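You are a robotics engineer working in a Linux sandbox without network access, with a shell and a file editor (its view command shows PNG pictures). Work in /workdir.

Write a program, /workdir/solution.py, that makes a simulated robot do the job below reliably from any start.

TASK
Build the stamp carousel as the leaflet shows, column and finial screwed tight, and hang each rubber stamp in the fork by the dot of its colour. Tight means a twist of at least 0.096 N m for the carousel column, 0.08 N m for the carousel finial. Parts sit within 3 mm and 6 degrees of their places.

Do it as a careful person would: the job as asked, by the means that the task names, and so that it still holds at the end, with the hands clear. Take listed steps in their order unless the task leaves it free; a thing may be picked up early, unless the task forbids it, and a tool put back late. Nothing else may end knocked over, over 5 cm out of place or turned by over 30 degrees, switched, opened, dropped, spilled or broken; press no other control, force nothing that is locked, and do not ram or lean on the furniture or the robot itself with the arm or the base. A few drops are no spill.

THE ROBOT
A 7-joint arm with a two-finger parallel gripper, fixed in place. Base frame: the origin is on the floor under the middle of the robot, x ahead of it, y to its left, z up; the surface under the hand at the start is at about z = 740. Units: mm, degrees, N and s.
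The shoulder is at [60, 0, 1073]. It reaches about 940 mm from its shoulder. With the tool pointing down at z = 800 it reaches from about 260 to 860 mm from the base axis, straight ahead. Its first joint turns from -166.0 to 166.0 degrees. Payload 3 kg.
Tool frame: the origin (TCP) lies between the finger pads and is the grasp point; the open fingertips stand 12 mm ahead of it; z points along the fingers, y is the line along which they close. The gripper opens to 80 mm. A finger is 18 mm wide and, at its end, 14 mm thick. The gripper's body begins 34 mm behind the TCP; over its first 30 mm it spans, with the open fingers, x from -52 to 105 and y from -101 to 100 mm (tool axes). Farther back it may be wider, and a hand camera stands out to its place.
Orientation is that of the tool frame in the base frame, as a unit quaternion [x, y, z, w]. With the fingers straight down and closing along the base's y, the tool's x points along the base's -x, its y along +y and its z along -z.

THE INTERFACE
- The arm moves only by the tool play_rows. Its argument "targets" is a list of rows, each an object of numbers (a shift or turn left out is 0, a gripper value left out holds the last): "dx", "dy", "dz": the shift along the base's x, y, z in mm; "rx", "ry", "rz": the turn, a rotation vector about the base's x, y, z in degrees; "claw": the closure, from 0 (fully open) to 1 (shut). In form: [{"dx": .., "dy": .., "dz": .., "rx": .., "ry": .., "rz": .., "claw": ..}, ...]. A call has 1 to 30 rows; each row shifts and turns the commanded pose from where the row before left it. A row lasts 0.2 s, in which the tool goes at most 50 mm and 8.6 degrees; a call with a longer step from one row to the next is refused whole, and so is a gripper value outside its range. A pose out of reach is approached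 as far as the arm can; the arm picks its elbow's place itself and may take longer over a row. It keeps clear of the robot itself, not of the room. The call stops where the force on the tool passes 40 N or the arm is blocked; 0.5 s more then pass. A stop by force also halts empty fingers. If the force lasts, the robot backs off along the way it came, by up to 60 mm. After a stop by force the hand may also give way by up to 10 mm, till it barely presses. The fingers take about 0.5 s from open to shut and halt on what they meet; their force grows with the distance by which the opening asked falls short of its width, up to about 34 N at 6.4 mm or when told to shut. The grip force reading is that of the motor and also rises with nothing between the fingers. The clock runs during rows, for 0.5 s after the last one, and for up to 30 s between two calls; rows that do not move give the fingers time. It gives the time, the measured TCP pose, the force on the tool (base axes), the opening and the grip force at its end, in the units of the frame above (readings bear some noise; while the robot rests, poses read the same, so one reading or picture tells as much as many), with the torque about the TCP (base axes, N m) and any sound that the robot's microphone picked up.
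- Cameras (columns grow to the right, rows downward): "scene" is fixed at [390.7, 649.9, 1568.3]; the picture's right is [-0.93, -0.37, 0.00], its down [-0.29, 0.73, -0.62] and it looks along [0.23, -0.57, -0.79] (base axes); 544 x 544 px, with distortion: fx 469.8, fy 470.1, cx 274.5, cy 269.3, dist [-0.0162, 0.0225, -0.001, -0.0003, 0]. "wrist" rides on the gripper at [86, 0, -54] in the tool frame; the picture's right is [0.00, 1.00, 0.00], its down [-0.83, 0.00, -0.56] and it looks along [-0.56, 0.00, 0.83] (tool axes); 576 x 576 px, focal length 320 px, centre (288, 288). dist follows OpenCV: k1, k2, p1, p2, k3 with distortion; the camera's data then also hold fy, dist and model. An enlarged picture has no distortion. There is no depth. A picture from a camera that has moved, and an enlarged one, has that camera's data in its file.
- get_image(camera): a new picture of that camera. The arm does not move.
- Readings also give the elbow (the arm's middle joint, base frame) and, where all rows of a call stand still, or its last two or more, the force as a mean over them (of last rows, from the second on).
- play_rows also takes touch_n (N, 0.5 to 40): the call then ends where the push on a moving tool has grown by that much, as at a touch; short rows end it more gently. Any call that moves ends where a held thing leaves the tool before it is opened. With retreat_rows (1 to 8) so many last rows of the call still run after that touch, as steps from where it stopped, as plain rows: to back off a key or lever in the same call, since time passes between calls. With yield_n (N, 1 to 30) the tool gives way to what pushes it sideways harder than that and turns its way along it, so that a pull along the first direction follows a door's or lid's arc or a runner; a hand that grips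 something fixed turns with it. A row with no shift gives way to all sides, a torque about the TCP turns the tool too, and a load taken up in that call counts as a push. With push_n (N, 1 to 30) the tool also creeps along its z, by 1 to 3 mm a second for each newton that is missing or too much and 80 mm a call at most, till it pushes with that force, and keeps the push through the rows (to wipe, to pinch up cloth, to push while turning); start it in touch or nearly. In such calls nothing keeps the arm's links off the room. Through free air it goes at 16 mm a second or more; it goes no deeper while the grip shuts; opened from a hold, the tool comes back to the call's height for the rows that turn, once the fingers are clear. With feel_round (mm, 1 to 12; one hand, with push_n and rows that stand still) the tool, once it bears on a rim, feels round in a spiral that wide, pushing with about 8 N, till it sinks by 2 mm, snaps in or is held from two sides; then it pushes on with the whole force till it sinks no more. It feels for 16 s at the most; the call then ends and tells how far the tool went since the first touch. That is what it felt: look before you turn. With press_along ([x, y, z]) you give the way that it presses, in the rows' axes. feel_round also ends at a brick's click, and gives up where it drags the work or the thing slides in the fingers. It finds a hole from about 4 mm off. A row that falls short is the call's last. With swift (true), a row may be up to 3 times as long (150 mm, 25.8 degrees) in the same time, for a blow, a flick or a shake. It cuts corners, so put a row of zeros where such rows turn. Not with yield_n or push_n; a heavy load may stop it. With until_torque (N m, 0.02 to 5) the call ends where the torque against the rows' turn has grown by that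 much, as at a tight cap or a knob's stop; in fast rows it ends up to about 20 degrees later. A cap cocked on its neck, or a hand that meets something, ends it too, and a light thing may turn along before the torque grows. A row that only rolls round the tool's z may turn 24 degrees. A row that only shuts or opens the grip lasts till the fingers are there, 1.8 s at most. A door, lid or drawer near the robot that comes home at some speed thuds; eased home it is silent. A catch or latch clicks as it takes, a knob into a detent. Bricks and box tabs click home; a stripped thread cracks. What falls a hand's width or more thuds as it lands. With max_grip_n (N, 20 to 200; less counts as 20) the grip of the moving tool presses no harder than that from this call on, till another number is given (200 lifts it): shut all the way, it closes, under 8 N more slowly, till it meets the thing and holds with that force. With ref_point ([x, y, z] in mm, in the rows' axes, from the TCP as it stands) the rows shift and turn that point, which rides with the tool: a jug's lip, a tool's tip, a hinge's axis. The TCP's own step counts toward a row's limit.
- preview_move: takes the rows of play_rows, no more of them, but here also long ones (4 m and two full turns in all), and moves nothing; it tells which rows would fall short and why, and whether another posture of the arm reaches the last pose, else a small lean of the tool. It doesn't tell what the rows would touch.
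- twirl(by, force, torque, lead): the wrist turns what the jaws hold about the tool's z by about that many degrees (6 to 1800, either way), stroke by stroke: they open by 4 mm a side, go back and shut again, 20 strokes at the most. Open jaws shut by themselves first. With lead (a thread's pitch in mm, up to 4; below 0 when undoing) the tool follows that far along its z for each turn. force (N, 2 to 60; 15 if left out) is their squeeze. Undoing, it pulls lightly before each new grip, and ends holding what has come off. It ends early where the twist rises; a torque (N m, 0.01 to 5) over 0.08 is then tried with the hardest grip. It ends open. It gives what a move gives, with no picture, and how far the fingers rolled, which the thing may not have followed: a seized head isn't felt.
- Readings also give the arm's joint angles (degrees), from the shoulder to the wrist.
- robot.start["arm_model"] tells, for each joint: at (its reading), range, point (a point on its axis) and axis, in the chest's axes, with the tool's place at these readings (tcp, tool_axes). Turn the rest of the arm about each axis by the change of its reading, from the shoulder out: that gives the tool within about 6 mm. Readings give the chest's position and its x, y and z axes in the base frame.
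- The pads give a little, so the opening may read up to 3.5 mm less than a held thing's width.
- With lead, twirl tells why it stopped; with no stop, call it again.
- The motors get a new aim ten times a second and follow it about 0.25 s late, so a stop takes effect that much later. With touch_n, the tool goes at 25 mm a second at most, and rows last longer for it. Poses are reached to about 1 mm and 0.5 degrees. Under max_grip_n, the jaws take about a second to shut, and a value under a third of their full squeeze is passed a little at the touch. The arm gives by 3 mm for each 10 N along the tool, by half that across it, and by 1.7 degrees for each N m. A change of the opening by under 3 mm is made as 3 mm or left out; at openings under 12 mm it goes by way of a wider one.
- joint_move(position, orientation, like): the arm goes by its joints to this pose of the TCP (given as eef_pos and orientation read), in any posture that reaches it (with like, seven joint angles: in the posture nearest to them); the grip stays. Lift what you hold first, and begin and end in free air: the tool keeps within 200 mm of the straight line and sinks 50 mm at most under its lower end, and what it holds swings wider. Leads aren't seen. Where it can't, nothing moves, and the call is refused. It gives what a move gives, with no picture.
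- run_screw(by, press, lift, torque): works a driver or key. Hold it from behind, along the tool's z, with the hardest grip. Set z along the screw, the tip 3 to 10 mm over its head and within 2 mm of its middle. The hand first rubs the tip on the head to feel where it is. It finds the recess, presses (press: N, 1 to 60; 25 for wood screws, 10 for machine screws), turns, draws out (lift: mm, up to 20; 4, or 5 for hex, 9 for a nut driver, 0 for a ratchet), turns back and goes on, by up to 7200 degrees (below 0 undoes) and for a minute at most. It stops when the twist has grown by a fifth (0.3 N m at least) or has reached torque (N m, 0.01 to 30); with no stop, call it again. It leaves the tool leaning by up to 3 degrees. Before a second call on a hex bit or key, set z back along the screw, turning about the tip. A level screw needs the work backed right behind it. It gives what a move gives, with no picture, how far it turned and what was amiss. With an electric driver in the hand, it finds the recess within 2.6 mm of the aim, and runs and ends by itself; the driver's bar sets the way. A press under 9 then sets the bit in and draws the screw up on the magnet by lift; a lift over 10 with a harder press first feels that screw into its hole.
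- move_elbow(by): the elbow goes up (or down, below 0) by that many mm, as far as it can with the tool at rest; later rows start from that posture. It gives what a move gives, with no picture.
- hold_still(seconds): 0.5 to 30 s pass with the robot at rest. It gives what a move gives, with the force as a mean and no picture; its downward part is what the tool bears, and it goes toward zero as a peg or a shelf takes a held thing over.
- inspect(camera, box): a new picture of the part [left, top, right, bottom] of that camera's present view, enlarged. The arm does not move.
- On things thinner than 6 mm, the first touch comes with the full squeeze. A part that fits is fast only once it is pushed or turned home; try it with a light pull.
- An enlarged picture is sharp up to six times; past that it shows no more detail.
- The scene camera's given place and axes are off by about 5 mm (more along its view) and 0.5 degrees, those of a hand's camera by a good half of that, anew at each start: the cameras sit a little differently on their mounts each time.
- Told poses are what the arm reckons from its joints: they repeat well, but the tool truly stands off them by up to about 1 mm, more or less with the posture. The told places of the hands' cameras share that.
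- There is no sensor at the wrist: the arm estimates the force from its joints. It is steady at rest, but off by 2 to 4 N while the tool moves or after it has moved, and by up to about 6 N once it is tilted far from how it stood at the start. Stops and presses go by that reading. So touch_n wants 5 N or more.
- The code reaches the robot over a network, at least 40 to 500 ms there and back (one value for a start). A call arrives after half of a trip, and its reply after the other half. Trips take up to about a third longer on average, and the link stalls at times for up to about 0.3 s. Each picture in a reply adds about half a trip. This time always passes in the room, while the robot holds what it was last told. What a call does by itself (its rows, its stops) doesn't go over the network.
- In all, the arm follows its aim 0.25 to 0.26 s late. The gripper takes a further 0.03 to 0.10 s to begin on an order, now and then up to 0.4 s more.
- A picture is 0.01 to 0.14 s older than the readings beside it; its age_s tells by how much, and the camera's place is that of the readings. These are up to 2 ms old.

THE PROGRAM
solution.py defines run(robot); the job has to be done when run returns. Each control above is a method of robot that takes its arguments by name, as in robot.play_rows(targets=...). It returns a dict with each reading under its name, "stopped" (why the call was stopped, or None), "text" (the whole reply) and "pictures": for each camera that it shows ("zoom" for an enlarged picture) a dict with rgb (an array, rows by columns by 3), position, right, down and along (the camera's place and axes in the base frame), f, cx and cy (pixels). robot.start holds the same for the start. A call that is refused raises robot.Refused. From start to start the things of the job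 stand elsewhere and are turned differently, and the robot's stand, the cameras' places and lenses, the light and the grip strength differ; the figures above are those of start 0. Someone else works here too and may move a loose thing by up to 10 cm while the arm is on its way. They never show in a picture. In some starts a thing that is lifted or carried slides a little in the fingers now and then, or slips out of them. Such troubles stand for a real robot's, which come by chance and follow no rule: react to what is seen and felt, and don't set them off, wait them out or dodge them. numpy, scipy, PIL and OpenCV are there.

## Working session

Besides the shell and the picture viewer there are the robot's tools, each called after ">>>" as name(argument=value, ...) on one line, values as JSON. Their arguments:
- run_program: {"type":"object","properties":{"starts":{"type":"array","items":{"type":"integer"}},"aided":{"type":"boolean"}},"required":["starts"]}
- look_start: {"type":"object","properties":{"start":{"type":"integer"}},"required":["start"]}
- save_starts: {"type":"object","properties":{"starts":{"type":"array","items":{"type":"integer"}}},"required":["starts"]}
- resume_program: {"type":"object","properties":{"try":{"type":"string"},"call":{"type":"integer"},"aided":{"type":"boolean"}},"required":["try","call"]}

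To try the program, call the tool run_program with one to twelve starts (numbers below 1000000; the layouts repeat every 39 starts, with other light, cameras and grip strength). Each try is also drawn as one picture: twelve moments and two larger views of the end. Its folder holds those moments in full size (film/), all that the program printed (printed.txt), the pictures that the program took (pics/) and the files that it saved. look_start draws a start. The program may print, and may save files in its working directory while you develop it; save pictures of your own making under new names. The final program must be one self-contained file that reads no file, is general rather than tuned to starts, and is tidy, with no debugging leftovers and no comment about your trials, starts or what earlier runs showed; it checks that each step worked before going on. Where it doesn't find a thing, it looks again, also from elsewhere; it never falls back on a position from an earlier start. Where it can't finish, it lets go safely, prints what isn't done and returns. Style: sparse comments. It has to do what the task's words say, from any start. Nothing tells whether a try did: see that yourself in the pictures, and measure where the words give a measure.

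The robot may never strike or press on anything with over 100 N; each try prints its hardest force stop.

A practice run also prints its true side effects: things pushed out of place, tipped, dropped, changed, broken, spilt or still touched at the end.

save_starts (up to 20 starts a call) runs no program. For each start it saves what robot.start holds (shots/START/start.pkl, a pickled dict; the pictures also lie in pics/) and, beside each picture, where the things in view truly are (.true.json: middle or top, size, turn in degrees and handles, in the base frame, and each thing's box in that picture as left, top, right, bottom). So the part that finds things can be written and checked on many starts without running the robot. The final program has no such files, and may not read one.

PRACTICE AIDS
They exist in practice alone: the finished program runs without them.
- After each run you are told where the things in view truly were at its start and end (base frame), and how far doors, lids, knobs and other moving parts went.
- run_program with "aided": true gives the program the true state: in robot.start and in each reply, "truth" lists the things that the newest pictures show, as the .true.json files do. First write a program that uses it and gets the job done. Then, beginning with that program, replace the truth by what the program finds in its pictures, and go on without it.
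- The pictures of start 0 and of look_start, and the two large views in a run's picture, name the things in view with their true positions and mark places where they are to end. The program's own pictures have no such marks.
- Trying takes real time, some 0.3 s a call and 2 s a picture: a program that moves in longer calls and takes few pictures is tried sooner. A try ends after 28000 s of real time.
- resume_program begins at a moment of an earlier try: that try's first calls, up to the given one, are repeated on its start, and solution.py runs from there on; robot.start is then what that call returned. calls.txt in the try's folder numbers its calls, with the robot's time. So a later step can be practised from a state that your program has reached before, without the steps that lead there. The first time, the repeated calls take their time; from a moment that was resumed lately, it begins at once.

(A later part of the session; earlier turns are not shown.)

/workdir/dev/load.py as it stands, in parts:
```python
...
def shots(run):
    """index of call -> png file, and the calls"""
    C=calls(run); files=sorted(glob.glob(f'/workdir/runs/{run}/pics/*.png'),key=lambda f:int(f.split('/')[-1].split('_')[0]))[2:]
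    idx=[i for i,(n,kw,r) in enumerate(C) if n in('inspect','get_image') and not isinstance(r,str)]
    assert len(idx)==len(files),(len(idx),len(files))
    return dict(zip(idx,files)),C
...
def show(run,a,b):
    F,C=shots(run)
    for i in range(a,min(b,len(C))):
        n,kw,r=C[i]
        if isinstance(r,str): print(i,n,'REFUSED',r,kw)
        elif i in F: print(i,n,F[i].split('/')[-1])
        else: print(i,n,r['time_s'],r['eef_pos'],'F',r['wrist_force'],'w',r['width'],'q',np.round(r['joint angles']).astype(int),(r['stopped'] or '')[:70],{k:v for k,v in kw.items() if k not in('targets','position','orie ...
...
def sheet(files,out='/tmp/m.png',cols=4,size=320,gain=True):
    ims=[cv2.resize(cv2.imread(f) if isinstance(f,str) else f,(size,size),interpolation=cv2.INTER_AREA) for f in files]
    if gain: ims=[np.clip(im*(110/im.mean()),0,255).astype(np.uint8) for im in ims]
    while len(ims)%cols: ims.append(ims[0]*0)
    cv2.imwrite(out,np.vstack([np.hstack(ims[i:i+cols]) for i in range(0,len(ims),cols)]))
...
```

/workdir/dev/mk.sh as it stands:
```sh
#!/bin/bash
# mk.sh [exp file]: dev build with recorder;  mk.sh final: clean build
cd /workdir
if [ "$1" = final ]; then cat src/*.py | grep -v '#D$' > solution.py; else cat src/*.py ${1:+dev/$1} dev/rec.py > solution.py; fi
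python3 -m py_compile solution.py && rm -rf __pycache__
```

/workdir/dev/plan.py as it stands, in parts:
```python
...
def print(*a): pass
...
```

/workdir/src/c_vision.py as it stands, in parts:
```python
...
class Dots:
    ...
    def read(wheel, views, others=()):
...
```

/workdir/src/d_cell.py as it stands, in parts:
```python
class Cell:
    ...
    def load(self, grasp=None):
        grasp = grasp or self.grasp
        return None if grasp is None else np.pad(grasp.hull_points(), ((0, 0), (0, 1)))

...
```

```bash
cd /workdir && cat src/f_job.py; cat dev/load.py; cat dev/check_end.py
```

```text
class Job(Handler):
    """The steps of the leaflet."""
    FIRST_STAMPS = ("black", "white", "red", "orange", "yellow")

    def __init__(self, robot):
        super().__init__(robot)
        self.home = self.hand.aim
        self.kit = [self.column, self.wheel, self.collar, self.finial, *self.stamps]
        self.undone = {part.name for part in self.kit}

    @property
    def hung(self):
        return [stamp for stamp in self.stamps if stamp.fitted]

    @property
    def has_time(self):
        return self.hand.reply["time_s"] < TIME_LIMIT

    # The stand

    def measure_fitted(self, part):
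        """Looks at a part on the stand. One that is no longer there counts as lost."""
        seen = self.look_at(part, 5, 3) or self.look_at(part, 10, 6)
        if not seen:
            part.forget()
            raise Trouble(f"the {part.name} did not stay on the stand")
        if not seen.plumb:
            part.p, part.R, part.fitted = seen.p, seen.R, False
            raise Trouble(f"the {part.name} sits askew on its pin")
        return seen

    def mounting(self, part, grasp, first=False):
        """The best attitude in which to bring a part on to the stand with this grasp, or None."""
        obstacles, load, best = self.others(part, *self.assembly), self.load(grasp), (-np.inf, None)
        for yaw in range(0, 360, 12):
            p, R = self.carrying(self.seat(part)[0], turn(Z, yaw), grasp)
            merit = None if R[2, 2] > -0.5 else self.workable(p, R, 75 * Z, 40, obstacles, load, self.assembly)
            if merit is not None:
                merit -= abs(wrap(bearing(R[:, 1]) + 90 - self.front)) / 40
                if part.kind == "wheel":
                    merit -= abs(wrap(yaw + self.dots.angles[self.FIRST_STAMPS[0]] - self.front)) / 15
                best = max(best, (merit, yaw), key=lambda item: item[0])
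                if first:
                    break
        return None if best[1] is None else turn(Z, best[1])

    def suits_mounting(self, grip, part, quick=False):
        if quick:
            return grip.lean <= 0 if part.upright else grip.spin == 0 and grip.lean < -30
        return self.mounting(part, grip.grasp(part), first=True) is not None

    def mount(self, part, least_depth):
        """Fetches a part and leaves it resting on its pin, at least `least_depth` below the pin's top."""
        if part in (self.column, self.wheel):
            self.clear_round_stand()
        self.fetch(part, self.suits_mounting)
        hand, R = self.hand, self.mounting(part, self.grasp)
        if R is None:
            raise Trouble(f"the {part.name} cannot be brought on as it is held")
        try:
            self.travel(*self.carrying(self.seat(part)[1] + 25 * Z, R))
            self.measure_grasp()
            if self.wheel.fitted:
                self.measure_wheel(part, 8)
            elif part is self.column and settle(self.foot.at(self.foot.p), [hand.picture()], 3, others=[part])[0] < 0.3:
                raise Trouble("the foot has been moved")
            self.lower(part, R, least_depth)
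        except Trouble:
            seat, pin = self.seat(part)
            if norm(flat(hand.p - pin)) < 15:
                hand.shift((pin[2] - seat[2] + 30) * Z, 30)
                if not self.held:  # it may have fallen into place
                    part.p, part.R, part.fitted = seat, R, True
            raise
        self.let_go()
        seat, _ = self.seat(part)
        part.p, part.R, part.fitted = flat(seat) + max(part.p[2], seat[2]) * Z, R, True

    def on_its_pin(self, part):
        """Whether a part stands on the stand's axis, where one that is nowhere else may well be."""
        if self.foot.p is None:
            return False
        if part.p is None:
            part.p, part.R = self.seat(part)[0], np.eye(3)
        if part is self.column and part.plumb and part.p[2] > self.table + BOSS_TOP - 5:  # so the foot is under it
            self.centre_stand(part)
        return part.plumb and norm(flat(part.p - self.foot.p)) < 6

    def put_on(self, part, least_depth):
        below = {self.collar: self.wheel, self.finial: self.collar}.get(part)
        if below and not below.fitted:
            self.fit_slipped_on(below)
        if not (part.fitted or self.on_its_pin(part)):
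            self.find_stand()
            if not self.on_its_pin(part):
                self.mount(part, least_depth)
        part.fitted = True

    def lower(self, part, R, least_depth):
        hand, (seat, pin) = self.hand, self.seat(part)
        self.check(hand.line(*self.carrying(pin + 4 * Z, R), 30))
        self.measure_grasp()
        self.check(hand.line(*self.carrying(pin + 3 * Z, R), 10))
        hand.line(*self.carrying(seat - 6 * Z, R), 8, touch_n=7)
        for options in ({}, {"feel_round": 4}, None):
            self.measure_grasp()
            print("   mount", part.name, part.p - pin, hand.force, (hand.stopped or "")[:60])  #D
            if part.p[2] < seat[2] - 4:
                break
            if pin[2] - part.p[2] >= least_depth and norm(flat(part.p - pin)) < 3:
                return
            if options is not None:
                hand.call("play_rows", targets=[{}] * 10, push_n=9, press_along=[0, 0, -1], **options)
        raise Trouble(f"the {part.name} does not go on its pin")

    def screw_down(self, part, pitch):
        hand, (height, diameter) = self.hand, GRIPS[part.kind]
        seen = self.measure_fitted(part)
        self.centre_stand(seen)
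        spot, R = seen.world((height + 5) * Z), tool(self.front + 180 + 120)
        self.travel(spot + 45 * Z, R, diameter + 18)
        tight, gripped = False, hand.line(spot, R, 25, touch_n=12) and hand.shut_on(diameter)
        if gripped:
            hand.line(flat(self.foot.p) + spot[2] * Z, R, 10)
            tight = self.twirl_home(pitch) and self.tighten(self.seat(part)[0] + (height + 7) * Z, diameter)
        hand.jaws(diameter + 18)
        self.check(hand.shift(60 * Z, 60))
        if not gripped:
            part.forget()
            raise Trouble(f"the fingers did not close on the {part.name}")
        seat, _ = self.seat(part)
        part.p = seat if tight else (seat + seen.p) / 2
        seen = self.measure_fitted(part)
        self.centre_stand(seen)
        if not tight or seen.p[2] - seat[2] > 1.5:
            part.p = seen.p
            raise Trouble(f"the {part.name} is not screwed home")

    def twirl_home(self, pitch):
        """Twirls a part down its thread. Returns whether it then bears the twist that counts as tight."""
        hand = self.hand
        for _ in range(6):
            hand.call("twirl", by=1500, force=15, torque=0.06, lead=pitch)
            print("   twirl", hand.p, hand.q[6], hand.stopped, hand.reply.get("fingers rolled"))  #D
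            if hand.stopped:
                hand.call("twirl", by=45, force=15, torque=0.1, lead=pitch)
                print("   proof", hand.p, hand.q[6], hand.stopped, hand.reply.get("fingers rolled"))  #D
                return "twist" in (hand.stopped or "")
        return False

    def tighten(self, spot, diameter):
        """Turns on to the thread's end, where the pads slip; a push makes the foot hold. Returns whether it did."""
        hand = self.hand
        back = min(hand.q[6] + 120, 160)
        if not (hand.line(spot, turn(Z, back) @ hand.aim[1]) and hand.shut_on(diameter)):
            return False
        push, roll = float(np.clip(hand.reply["finger_force"] / 3, 6, 13)), hand.q[6]
        hand.call("play_rows", targets=[{}] * 4, push_n=push)
        hand.call("play_rows", targets=[{"rz": -2.5}] * 18, push_n=push)
        print("   press", hand.p, hand.q[6] - roll, hand.width, (hand.stopped or "")[:60])  #D
        return not hand.stopped and hand.q[6] - roll > 35

    def fit_screwed(self, part, least_depth, pitch):
        self.put_on(part, least_depth)
        self.screw_down(part, pitch)

    def fit_slipped_on(self, part):
        seat, pin = self.seat(part)
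        self.put_on(part, pin[2] - seat[2] - 2.5)
        seen = self.measure_fitted(part)
        self.centre_stand(seen)
        high = seen.p[2] - self.seat(part)[0][2]
        if high > 2.5:
            self.travel(2 * seen.middle - seen.p + 60 * Z, tool(self.front + 180), 15)
            self.hand.shift(-(50 + high) * Z, 20, touch_n=10)
            self.hand.shift(70 * Z, 60)
            raise Trouble(f"the {part.name} had not slid all the way down")

    def out_of_the_way(self, part):
        """Whether a part will be in sight and easy to pick up with the wheel on."""
        distance = np.inf if part.p is None else norm(flat(part.middle - self.foot.p))
        wheels = [self.wheel.at(self.seat(self.wheel)[0] - drop * Z, np.eye(3)) for drop in (-25, -12, 0, 20, 42)]
        obstacles = self.others(part, self.wheel) + wheels
        return distance > 260 or (distance > 150 and self.best_grip(part, plain_grip, obstacles, first=True))

    def clear_round_stand(self):
        """Moves away whatever the next part of the stand would hide or shut in."""
        def may_stay(part):
            columns = [self.column.at(self.foot.p + v, np.eye(3)) for v in ring(8, BOSS_TOP, 4)]
            return self.out_of_the_way(part) or (not self.column.fitted and self.best_grip(
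                part, plain_grip, self.others(*self.loose) + columns, first=True))

        for part in 4 * [*self.stamps, self.collar, self.finial]:
            if not may_stay(part):
                self.sight(part)
                if not may_stay(part):
                    self.free_up(part, self.out_of_the_way)

    # The stamps

    def off_front(self, stamp):
        return wrap(bearing(self.fork(stamp)[1][:, 1]) - self.front)

    def fit_wheel(self, views, wide):
        """Brings the assembly into line with the mounted wheel as it is seen. Returns whether it was."""
        trial = self.wheel.at(self.wheel.p)
        above = [other for other in (self.collar, self.finial, *self.stamps) if other.fitted or other is self.held]
        if wide:
            seek(trial, views, 8, 2, [turn(Z, yaw) for yaw in range(-18, 19, 2)], others=above)
        adjust([(trial, views)], [2, 2, 1, 1, 1, 8], [3, 2, 1.5, 1, 0.7, 0.6, 0.6], others=above)
        edge, _ = agreement(trial, views, above)
        print("   wheel", round(edge, 2), trial.p - self.wheel.p, rotvec(trial.R @ self.wheel.R.T), trial.R[:, 2])  #D
        if edge > 0.55:
            self.dots.align(trial, views, above)
            self.centre_stand(trial)
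        return edge > 0.55

    def measure_wheel(self, part, span=3):
        """Finds the mounted wheel in a picture that also shows the given part."""
        if self.held:
            self.check()
            self.track()
        view = self.hand.close_up(np.vstack([self.wheel.world(ring(DOT_RADIUS + 6, PLATE)), part.hull_points()]), 5)
        if self.held and part.kind == "stamp":
            self.measure_grasp(view)
        if not (self.fit_wheel([view], span > 3) or self.fit_wheel([view], True)):
            raise Trouble("the wheel is not where it was")
        return view

    def suits_hanging(self, grip, stamp, quick=False):
        spin = abs(grip.spin) if stamp.label_known else min(abs(grip.spin), 180 - abs(grip.spin))
        return stamp.upright and spin <= 30 and -15 < grip.lean <= 0

    def hang_pose(self, stamp, radius, lift):
        return self.carrying(*self.fork(stamp, radius, lift))

    def take_as_hung(self, stamp):
        (stamp.p, stamp.R), stamp.fitted = self.fork(stamp), True

    def bring_in(self, stamp, following):
        """Fetches a stamp and slides it into its fork, then turns the wheel by it for the one that follows."""
        hand = self.hand
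        self.fetch(stamp, self.suits_hanging)
        self.travel(*self.hang_pose(stamp, 145, LIFT))
        for radius in (145, 120):
            self.measure_wheel(stamp, 8 if radius > 130 else 3)
            if norm(self.hang_pose(stamp, radius, LIFT)[0] - hand.p) > 25:
                self.travel(*self.hang_pose(stamp, 145, LIFT))
            if not self.arm.rolls_freely(hand.aim, self.hang_pose(stamp, SEAT_RADIUS, 0)):
                raise Trouble(f"the {stamp.colour} fork is turned away")
            self.check(hand.line(*self.hang_pose(stamp, 120 if radius > 130 else 114, LIFT), 30))
        here = self.off_front(stamp)
        there = np.clip(here + wrap(HANDY - self.off_front(following)), *TURN_RANGE) if following else here
        self.seat_stamp(stamp, there - here)

    def seat_stamp(self, stamp, angle, lift=LIFT):
        """Moves the held stamp to the end of its fork and leaves it there, having turned the wheel by `angle`."""
        hand = self.hand
        try:
            self.check(hand.line(*self.hang_pose(stamp, SEAT_RADIUS + 0.7 * lift, lift), 20, touch_n=8))
            if abs(angle) > 3:
                self.check(hand.orbit(self.wheel.p, angle))
                self.centre_stand(self.wheel.at(self.wheel.p, turn(Z, angle) @ self.wheel.R))
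            self.measure_grasp()
            self.check(hand.line(*self.hang_pose(stamp, SEAT_RADIUS, 0.55 * lift), 15))
            self.check(hand.line(*self.hang_pose(stamp, SEAT_RADIUS, 0.2), 10))
        except Trouble:
            outward = flat(hand.p - self.wheel.p)
            if self.held and norm(outward) > 94:
                hand.shift(55 * unit(outward), 25, touch_n=15)
                raise
            if self.held:
                hand.shift(min(self.hang_pose(stamp, SEAT_RADIUS, 0)[0][2] - hand.p[2], 0) * Z, 10, touch_n=7)
                self.let_go(50)
            else:  # it may have fallen into its fork
                hand.shift(50 * Z, 60)
            self.take_as_hung(stamp)
            raise
        self.let_go(50)
        self.take_as_hung(stamp)

    def find_hung(self, stamp):
        """The pose of a stamp in its fork, seen from where its block shows under the rim. If not there, it is lost."""
        for sides in ((0, 14, -14, 28, -28), (18, -18, 32, -32)):
            outward = self.front + self.off_front(stamp)
            poses = ((self.wheel.p + radius * heading(outward + side) + height * Z, tool(outward + side + 180))
                     for radius, height in ((125, 48), (108, 64), (92, 72)) for side in sides)
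            if not self.reach_any(pose for pose in poses if self.arm.rolls_freely(pose)):
                raise NoWay(f"the {stamp.colour} fork cannot be looked at")
            view, best = self.measure_wheel(stamp, 8), (0.55, None)
            others = [self.wheel] + [other for other in self.hung if other is not stamp]
            for span, yaws in ((3, range(-12, 13, 4)), (21, range(-90, 90, 6))):
                trial = stamp.at(stamp.p)
                seek(trial, [view], span, 1.5, [turn(Z, yaw) for yaw in yaws], others=others)
                adjust([(trial, [view])], [3, 3, 0, 1.5, 1.5, 6], [3, 2, 1.5, 1, 0.7, 0.6], stamp.R, others)
                edge, colour = agreement(trial, [view], others)
                print("   hung", stamp.name, round(edge, 2), round(colour, 2), np.array(self.misfit(trial)), rotvec(stamp.R.T @ trial.R))  #D
                if edge > best[0] and colour > 0.05:
                    best = (edge + 0.02, trial)
            if best[1]:
                return best[1]
        stamp.forget()
        raise Trouble(f"the {stamp.name} is not in its fork")

    def misfit(self, seen):
        """How far a hung stamp is out from the end of its fork, and how far it is turned."""
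        p, R = self.fork(seen)
        return ((seen.world(KNOB_BASE * Z) - p) @ R)[1], norm(rotvec(R.T @ seen.R))

    def seat_again(self, stamp, seen, angle=0.0):
        """Takes hold of a hung stamp, turns the wheel by it and seats it anew. Returns False if there is no grip."""
        lift = LIFT if angle or self.misfit(seen)[0] > 5 else 2.0
        seen = seen.at(seen.p, turn(Z, bearing(seen.R[:, 0])))
        for grip in (Grip(spin, 0) for spin in (0, 15, -15, 30, -30)):
            poses = [grip.pose(seen), grip.pose(stamp)]
            if self.arm.rolls_freely(*poses) and all(
                    self.workable(*pose, 50 * Z, 34, self.others(*self.assembly)) is not None for pose in poses):
                self.travel(poses[0][0] + 50 * Z, poses[0][1], 34)
                stamp.p, stamp.R = seen.p, seen.R
                self.close_on(stamp, grip, 50 * Z)
                stamp.fitted = False
                self.hand.shift(lift * Z, 15)
                self.seat_stamp(stamp, angle, lift)
                return True
        return False

    def touch_up(self, stamp):
        """Looks at a hung stamp and puts it straight if need be."""
        for _ in range(4):
            with contextlib.suppress(NoWay):
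                seen = self.find_hung(stamp)
                out, turned = self.misfit(seen)
                if out < 2.4 and turned < 4.3:
                    return
                if self.seat_again(stamp, seen):
                    continue
            self.bring_round(stamp)
        raise Trouble(f"the {stamp.name} is not well seated")

    def bring_round(self, stamp):
        """Turns the wheel, by stamps that hang in it, till this stamp's fork is on the near side."""
        low, high = TURN_RANGE
        for _ in range(3):
            off = self.off_front(stamp)
            turns = [(end - self.off_front(other), other) for other in self.hung for end in range(low, high + 1, 5)
                     if low - 10 < self.off_front(other) < high + 15]
            if low - 5 < off < high + 10 or not turns:
                return
            angle, handle = min(turns, key=lambda item: abs(wrap(off + item[0] - HANDY)) + abs(item[0]) / 10)
            if abs(angle) > 10 and self.seat_again(handle, self.find_hung(handle), angle):
                self.touch_up(handle)

    def hang(self, stamp, following=None):
        if stamp.p is None:  # not to be found on the table
            self.take_as_hung(stamp)
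        if not stamp.fitted:
            self.bring_round(stamp)
            self.bring_in(stamp, following)
        self.touch_up(stamp)

    def hang_all(self, first, later):
        waiting = list(first)
        while waiting:
            stamp = min(waiting, key=lambda other: abs(wrap(self.off_front(other) - HANDY)))
            waiting.remove(stamp)
            following = min(waiting or later, default=None,
                            key=lambda other: abs(wrap(self.off_front(other) - self.off_front(stamp) - 5)))
            self.attempt(stamp, self.hang, following)

    def review(self):
        """Goes round the wheel and sees to every stamp. Returns whether all were found as they should be."""
        def roll(stamp):
            return self.arm.roll(*Grip(0, 0).pose(stamp.at(*self.fork(stamp))))

        handled = self.handled
        for stamp in sorted(self.stamps, key=roll):
            self.attempt(stamp, self.hang)
        return self.handled == handled

    # The whole job

    def persist(self, step, *arguments):
        """Tries a step several times. Returns whether it worked."""
        for count in range(8):
            if not self.has_time:
                break
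            try:
                if count:
                    self.hand.unwind()
                if self.held:
                    self.release()
                if count and self.wheel.fitted and self.collar.fitted:
                    self.find_stand()
                self.find_lost()
                step(*arguments)
                return True
            except Exception as trouble:
                print("Trying again:", trouble)
                if not isinstance(trouble, Trouble): import traceback; print(traceback.format_exc())  #D
        return False

    def attempt(self, part, step, *arguments):
        print(f"   == {part.name} at", self.hand.reply["time_s"])  #D
        if self.has_time:
            self.undone.add(part.name)
        if self.persist(step, part, *arguments):
            self.undone.remove(part.name)
        return part.name not in self.undone

    def build(self):
        if not (self.persist(self.first_look)
                and self.attempt(self.column, self.fit_screwed, 5, 1.25)
                and self.attempt(self.wheel, self.fit_slipped_on)
                and self.attempt(self.collar, self.fit_slipped_on)
                and self.attempt(self.finial, self.fit_screwed, 2, 1.0)):
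            return
        first = [stamp for stamp in self.stamps if stamp.colour in self.FIRST_STAMPS]
        later = [stamp for stamp in self.stamps if stamp not in first]
        self.hang_all(first, later)
        self.hang_all(later, [])
        for _ in range(6):
            if self.review():
                return

    def withdraw(self):
        try:
            if self.held:
                self.release()
            self.travel(*self.home)
        except Trouble:
            if not self.held:
                self.hand.shift(80 * Z)


def run(robot):
    job = Job(robot)
    job.build()
    job.withdraw()
    undone = [part.name for part in job.kit if part.name in job.undone or not part.fitted]
    print("Not done: " + ", ".join(undone) if undone else "The carousel is built and all stamps hang.")
import pickle,glob,json,re,numpy as np,cv2
for f in ('a_base','b_arm','c_vision'): exec(open(f'/workdir/src/{f}.py').read())
np.set_printoptions(precision=2,suppress=True,linewidth=200)
def calls(run):
    out=[]
    with open(f'/workdir/runs/{run}/calls.pkl','rb') as f:
        while True:
            try: out.append(pickle.load(f))
            except EOFError: return out
def shots(run):
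    """index of call -> png file, and the calls"""
    C=calls(run); files=sorted(glob.glob(f'/workdir/runs/{run}/pics/*.png'),key=lambda f:int(f.split('/')[-1].split('_')[0]))[2:]
    idx=[i for i,(n,kw,r) in enumerate(C) if n in('inspect','get_image') and not isinstance(r,str)]
    assert len(idx)==len(files),(len(idx),len(files))
    return dict(zip(idx,files)),C
def view(run,i,cam,F=None,C=None):
    if F is None: F,C=shots(run)
    p=dict(list(C[i][2]['pictures'].values())[0]); p['rgb']=cv2.imread(F[i])[...,::-1]
    w=[r['width'] for n,kw,r in C[:i] if not isinstance(r,str) and 'width' in r][-1]
    return View(p,cam,w)
def show(run,a,b):
    F,C=shots(run)
    for i in range(a,min(b,len(C))):
        n,kw,r=C[i]
        if isinstance(r,str): print(i,n,'REFUSED',r,kw)
        elif i in F: print(i,n,F[i].split('/')[-1])
        else: print(i,n,r['time_s'],r['eef_pos'],'F',r['wrist_force'],'w',r['width'],'q',np.round(r['joint angles']).astype(int),(r['stopped'] or '')[:70],{k:v for k,v in kw.items() if k not in('targets','position','orientation','like')})
def at(run,t):
    return next(i for i,(n,kw,r) in enumerate(calls(run)) if not isinstance(r,str) and r.get('time_s',0)>=t)
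def sheet(files,out='/tmp/m.png',cols=4,size=320,gain=True):
    ims=[cv2.resize(cv2.imread(f) if isinstance(f,str) else f,(size,size),interpolation=cv2.INTER_AREA) for f in files]
    if gain: ims=[np.clip(im*(110/im.mean()),0,255).astype(np.uint8) for im in ims]
    while len(ims)%cols: ims.append(ims[0]*0)
    cv2.imwrite(out,np.vstack([np.hstack(ims[i:i+cols]) for i in range(0,len(ims),cols)]))
def overlay(v,parts,others=(),size=640):
    im=np.clip(v.rgb*(110/v.rgb.mean()),0,255).astype(np.uint8)[...,::-1].copy(); k=size/im.shape[0]
    im=cv2.resize(im,(size,size))
    for part in parts:
        s,n,_=outline(v,part,others)
        for u in v.project(s): cv2.circle(im,tuple(((u+.5)*k-.5).round().astype(int).tolist()),1,(0,255,0),-1)
    return im
"""End truth: start; wheel x y turn; then red..white as x y turn."""
import sys, numpy as np
for line in sys.stdin:
    v = np.array(line.split(), float)
    w, S = v[1:4], v[4:].reshape(10, 3)
    wrap = lambda a: (a + 180) % 360 - 180
    turns = w[2] + 36 * np.arange(10)
    out = np.c_[np.sin(np.radians(turns)), -np.cos(np.radians(turns))]
    d = S[:, :2] - w[:2]
    rad = (d * out).sum(1); tan = d[:, 0] * out[:, 1] - d[:, 1] * out[:, 0]
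    print(int(v[0]), 'radius %.1f..%.1f' % (rad.min(), rad.max()), 'sideways %.1f' % abs(tan).max(), 'turn %.0f' % abs(wrap(S[:, 2] - turns)).max())
```

```bash
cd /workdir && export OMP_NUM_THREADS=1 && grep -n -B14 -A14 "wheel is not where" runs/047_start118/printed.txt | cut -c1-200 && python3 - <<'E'
exec(open('dev/load.py').read())
show('047_start118',474,500)
F,C=shots('047_start118')
idx=[i for i in F if 480<=i<=500]
print(idx)
sheet([F[i] for i in idx][:6],cols=3,size=420)
E
```

```text
1:[487] Trying again: the wheel is not where it was
2-[996] The carousel is built and all stamps hang.
3-[996] cpu 65 calls 996
474 play_rows 1041.1 [445.9, 8.8, 873.3] F [-1.0, 2.2, -0.1] w 39.7 q [ -4  -4   5 159  30  25  76]  {}
475 play_rows 1044.8 [446.3, 8.8, 802.6] F [-0.7, 2.0, 0.6] w 39.7 q [  1  11   4 155  47  15  60]  {'touch_n': 12}
476 hold_still 1045.9 [446.1, 8.8, 802.7] F [-0.7, 2.0, 0.6] w 39.7 q [  1  11   4 155  47  15  60]  {'seconds': 0.5}
477 inspect 522_zoom.png
478 play_rows 1047.2 [446.1, 8.8, 802.7] F [-0.6, 1.8, 0.6] w 22.7 q [  1  11   4 155  47  15  60]  {}
479 play_rows 1048.3 [445.8, 8.7, 809.3] F [-0.2, 1.6, 0.3] w 22.7 q [  1  10   3 156  45  16  62]  {}
480 play_rows 1050.5 [445.6, 8.5, 878.4] F [0.5, 2.0, -0.9] w 22.7 q [  1  -5  -1 159  28  26  77]  {}
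481 hold_still 1051.7 [445.7, 8.6, 878.3] F [0.8, 1.9, -1.0] w 22.7 q [  1  -5  -1 159  28  26  77]  {'seconds': 0.5}
482 inspect 527_zoom.png
483 play_rows 1053.3 [445.3, 9.0, 900.6] F [-0.7, 0.5, -1.5] w 22.7 q [  0  -9   0 159  24  30  80]  {}
484 joint_move 1056.0 [485.5, 30.9, 901.5] F [-0.7, 1.1, 0.9] w 22.7 q [  4   2   0 143   0  47   3]  {}
485 play_rows 1057.2 [485.7, 30.9, 897.4] F [-0.9, 1.8, 0.5] w 22.7 q [  4   2   0 143   1  47   2]  {}
486 hold_still 1058.4 [485.7, 30.8, 897.4] F [-0.7, 1.8, 0.6] w 22.7 q [  4   2   0 143   1  47   2]  {'seconds': 0.5}
487 inspect 532_zoom.png
488 joint_move 1060.1 [439.6, 3.9, 902.2] F [-1.4, -0.3, -0.2] w 22.7 q [  3  -5  -2 151  -2  46  -4]  {}
489 joint_move 1062.1 [364.0, 258.9, 901.1] F [-1.0, -0.1, 0.3] w 22.7 q [ 22  -2  18 147   1  47   0]  {}
490 play_rows 1063.7 [364.2, 258.8, 833.3] F [-0.6, 0.9, 0.3] w 22.7 q [ 22   9  17 148  -5  36   4]  {}
491 hold_still 1064.9 [364.2, 258.8, 833.5] F [-0.5, 1.0, 0.4] w 22.7 q [ 22   9  17 148  -5  36   4]  {'seconds': 0.5}
492 inspect 537_zoom.png
493 play_rows 1066.9 [363.8, 258.7, 811.8] F [-1.4, 0.0, 0.5] w 22.7 q [ 23  13  16 148  -8  32   5]  {}
494 play_rows 1068.8 [363.6, 258.7, 802.9] F [-1.5, 1.0, 1.1] w 22.7 q [ 23  14  16 148  -9  31   6]  {'touch_n': 7}
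495 play_rows 1069.8 [363.7, 258.7, 802.9] F [-1.4, 1.2, 1.3] w 32.6 q [ 23  14  16 148  -9  31   6]  {}
496 play_rows 1071.3 [363.7, 258.4, 822.9] F [-1.2, 0.0, -0.4] w 32.6 q [ 22  11  17 148  -6  34   4]  {}
497 play_rows 1072.9 [363.8, 258.9, 862.9] F [-1.2, 1.5, -0.8] w 32.6 q [ 22   4  18 148  -2  40   2]  {}
498 joint_move 1075.5 [609.3, 104.6, 989.1] F [-0.2, 1.5, -0.2] w 32.6 q [ 11   7   0 122   0  51  75]  {}
499 play_rows 1076.8 [609.3, 104.6, 989.0] F [-0.1, 1.4, -0.1] w 80.0 q [ 11   7   0 122   0  51  75]  {}
[482, 487, 492]
```

View /tmp/m.png

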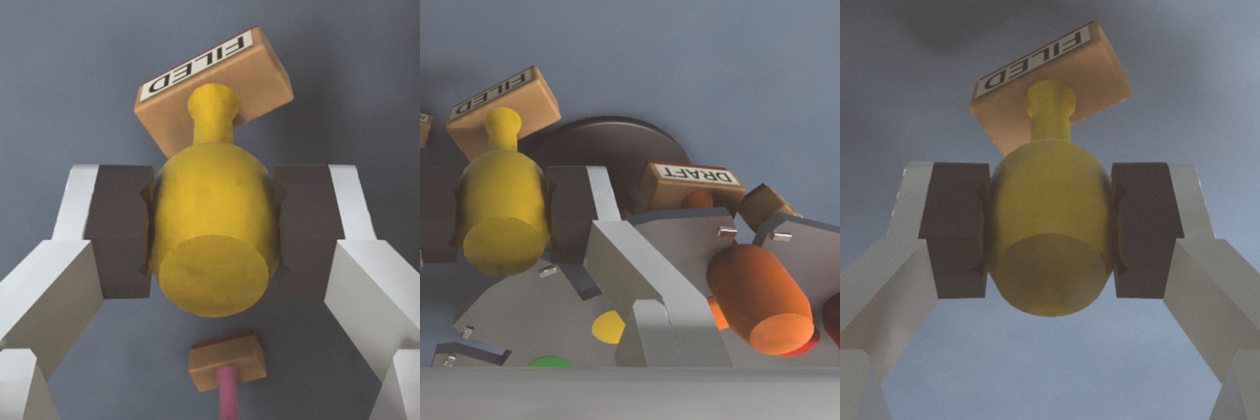

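```bash
cd /workdir && export OMP_NUM_THREADS=1 && dev/mk.sh final && wc -l solution.py && grep -c '#D' solution.py; awk 'length>120' solution.py | wc -l; grep -n "print(" solution.py; grep -n "open(\|pickle\|truth\|import " solution.py; python3 -m pyflakes solution.py 2>&1 | head; python3 - <<'E'
import ast,re,collections
src=open('/workdir/solution.py').read()
t=ast.parse(src)
names=collections.Counter(re.findall(r'[A-Za-z_]\w*',src))
for n in ast.walk(t):
    if isinstance(n,(ast.FunctionDef,ast.ClassDef)) and names[n.name]<2: print('unused def',n.name)
    if isinstance(n,ast.Name) and isinstance(n.ctx,ast.Store) and names[n.id]<2: print('unused name',n.id)
    if isinstance(n,ast.Attribute) and isinstance(n.ctx,ast.Store) and names[n.attr]<2: print('unused attr',n.attr)
for f in ast.walk(t):
    if isinstance(f,ast.FunctionDef):
        st={n.id for n in ast.walk(f) if isinstance(n,ast.Name) and isinstance(n.ctx,ast.Store)}|{a.arg for a in f.args.args}
        ld={n.id for n in ast.walk(f) if isinstance(n,ast.Name) and isinstance(n.ctx,ast.Load)}
        u=st-ld-{'_','self'}
        if u: print(f.name,u)
E
grep -n "#" solution.py | cut -c1-160; md5sum solution.py; cp solution.py dev/old/solution_048.py; df -h /workdir | tail -1
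```

```text
2172 solution.py
0
0
2132:                print("Trying again:", trouble)
2172:    print("Not done: " + ", ".join(undone) if undone else "The carousel is built and all stamps hang.")
2:import contextlib
3:import copy
4:import functools
5:import itertools
6:import typing
8:import cv2
9:import numpy as np
10:from scipy.ndimage import gaussian_filter1d
11:from scipy.optimize import linear_sum_assignment
12:from scipy.spatial.transform import Rotation
python3.13: No module named pyflakes
unused def run
any_grip {'part', 'grip', 'quick'}
plain_grip {'part', 'quick'}
righting_grip {'quick'}
suits_hanging {'quick'}
75:# The hand, in the tool frame. Finger shapes are for the +y finger of shut jaws.
88:LEVERS = np.array([2, 2, 2, 2, 1, 1, 1])  # how much each joint moves the hand
90:# Log brightness, log red over blue and log greenness, each less that of the table top.
105:CLEAR_HEIGHT = 85.0  # over the tops of standing stamps
106:LIFT = 9.0  # of a knob over the wheel, to pass the bumps of its fork
107:HANDY, TURN_RANGE = 20, (-45, 95)  # bearings of a fork, from the wheel's near side, that suit the wrist
110:# Convex pieces as (stuff, corners); later ones are drawn over earlier ones.
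129:# Cylinders (radius, bottom, top), some drawn out along x and y, that enclose each kind of part.
138:# Ways of resting on the table: attitude, height of the origin, period of the yaw.
148:# From what tilt a part that is let go still rocks on to its base.
150:# Where each kind is gripped: height of the pads' middle, and the diameter there.
152:# Points where a part's colour should show (weight over 0) or should not (under 0).
187:        self.label_known = False  # once it is, a stamp's label is on its +y side
256:        self.low[3] = 30.0  # the elbow is straight just short of this
675:        hits.append((gaps < near) * (gaps > -near - 0.7) * np.minimum(2 * sure, 1))  # blur eats into dark things
918:    # Clearances
956:    # Moving
1219:        if span < 4 and len(outline(view, part, others)[0]) < 15:  # hidden from here, but seen a moment ago
1230:    # The stand
1415:    # Picking up
1457:        # The fingers centre what they hold, so a sideways offset is the camera's.
1482:    # Putting down
1561:    # Clearing the way
1759:    # The stand
1812:                if not self.held:  # it may have fallen into place
1825:        if part is self.column and part.plumb and part.p[2] > self.table + BOSS_TOP - 5:  # so the foot is under it
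1935:    # The stamps
2010:            else:  # it may have fallen into its fork
2088:        if stamp.p is None:  # not to be found on the table
2114:    # The whole job
5806ce2365f182a9e10bb9f69c0137ba  solution.py
/dev/vda        252G   14G   68G  17% /
```

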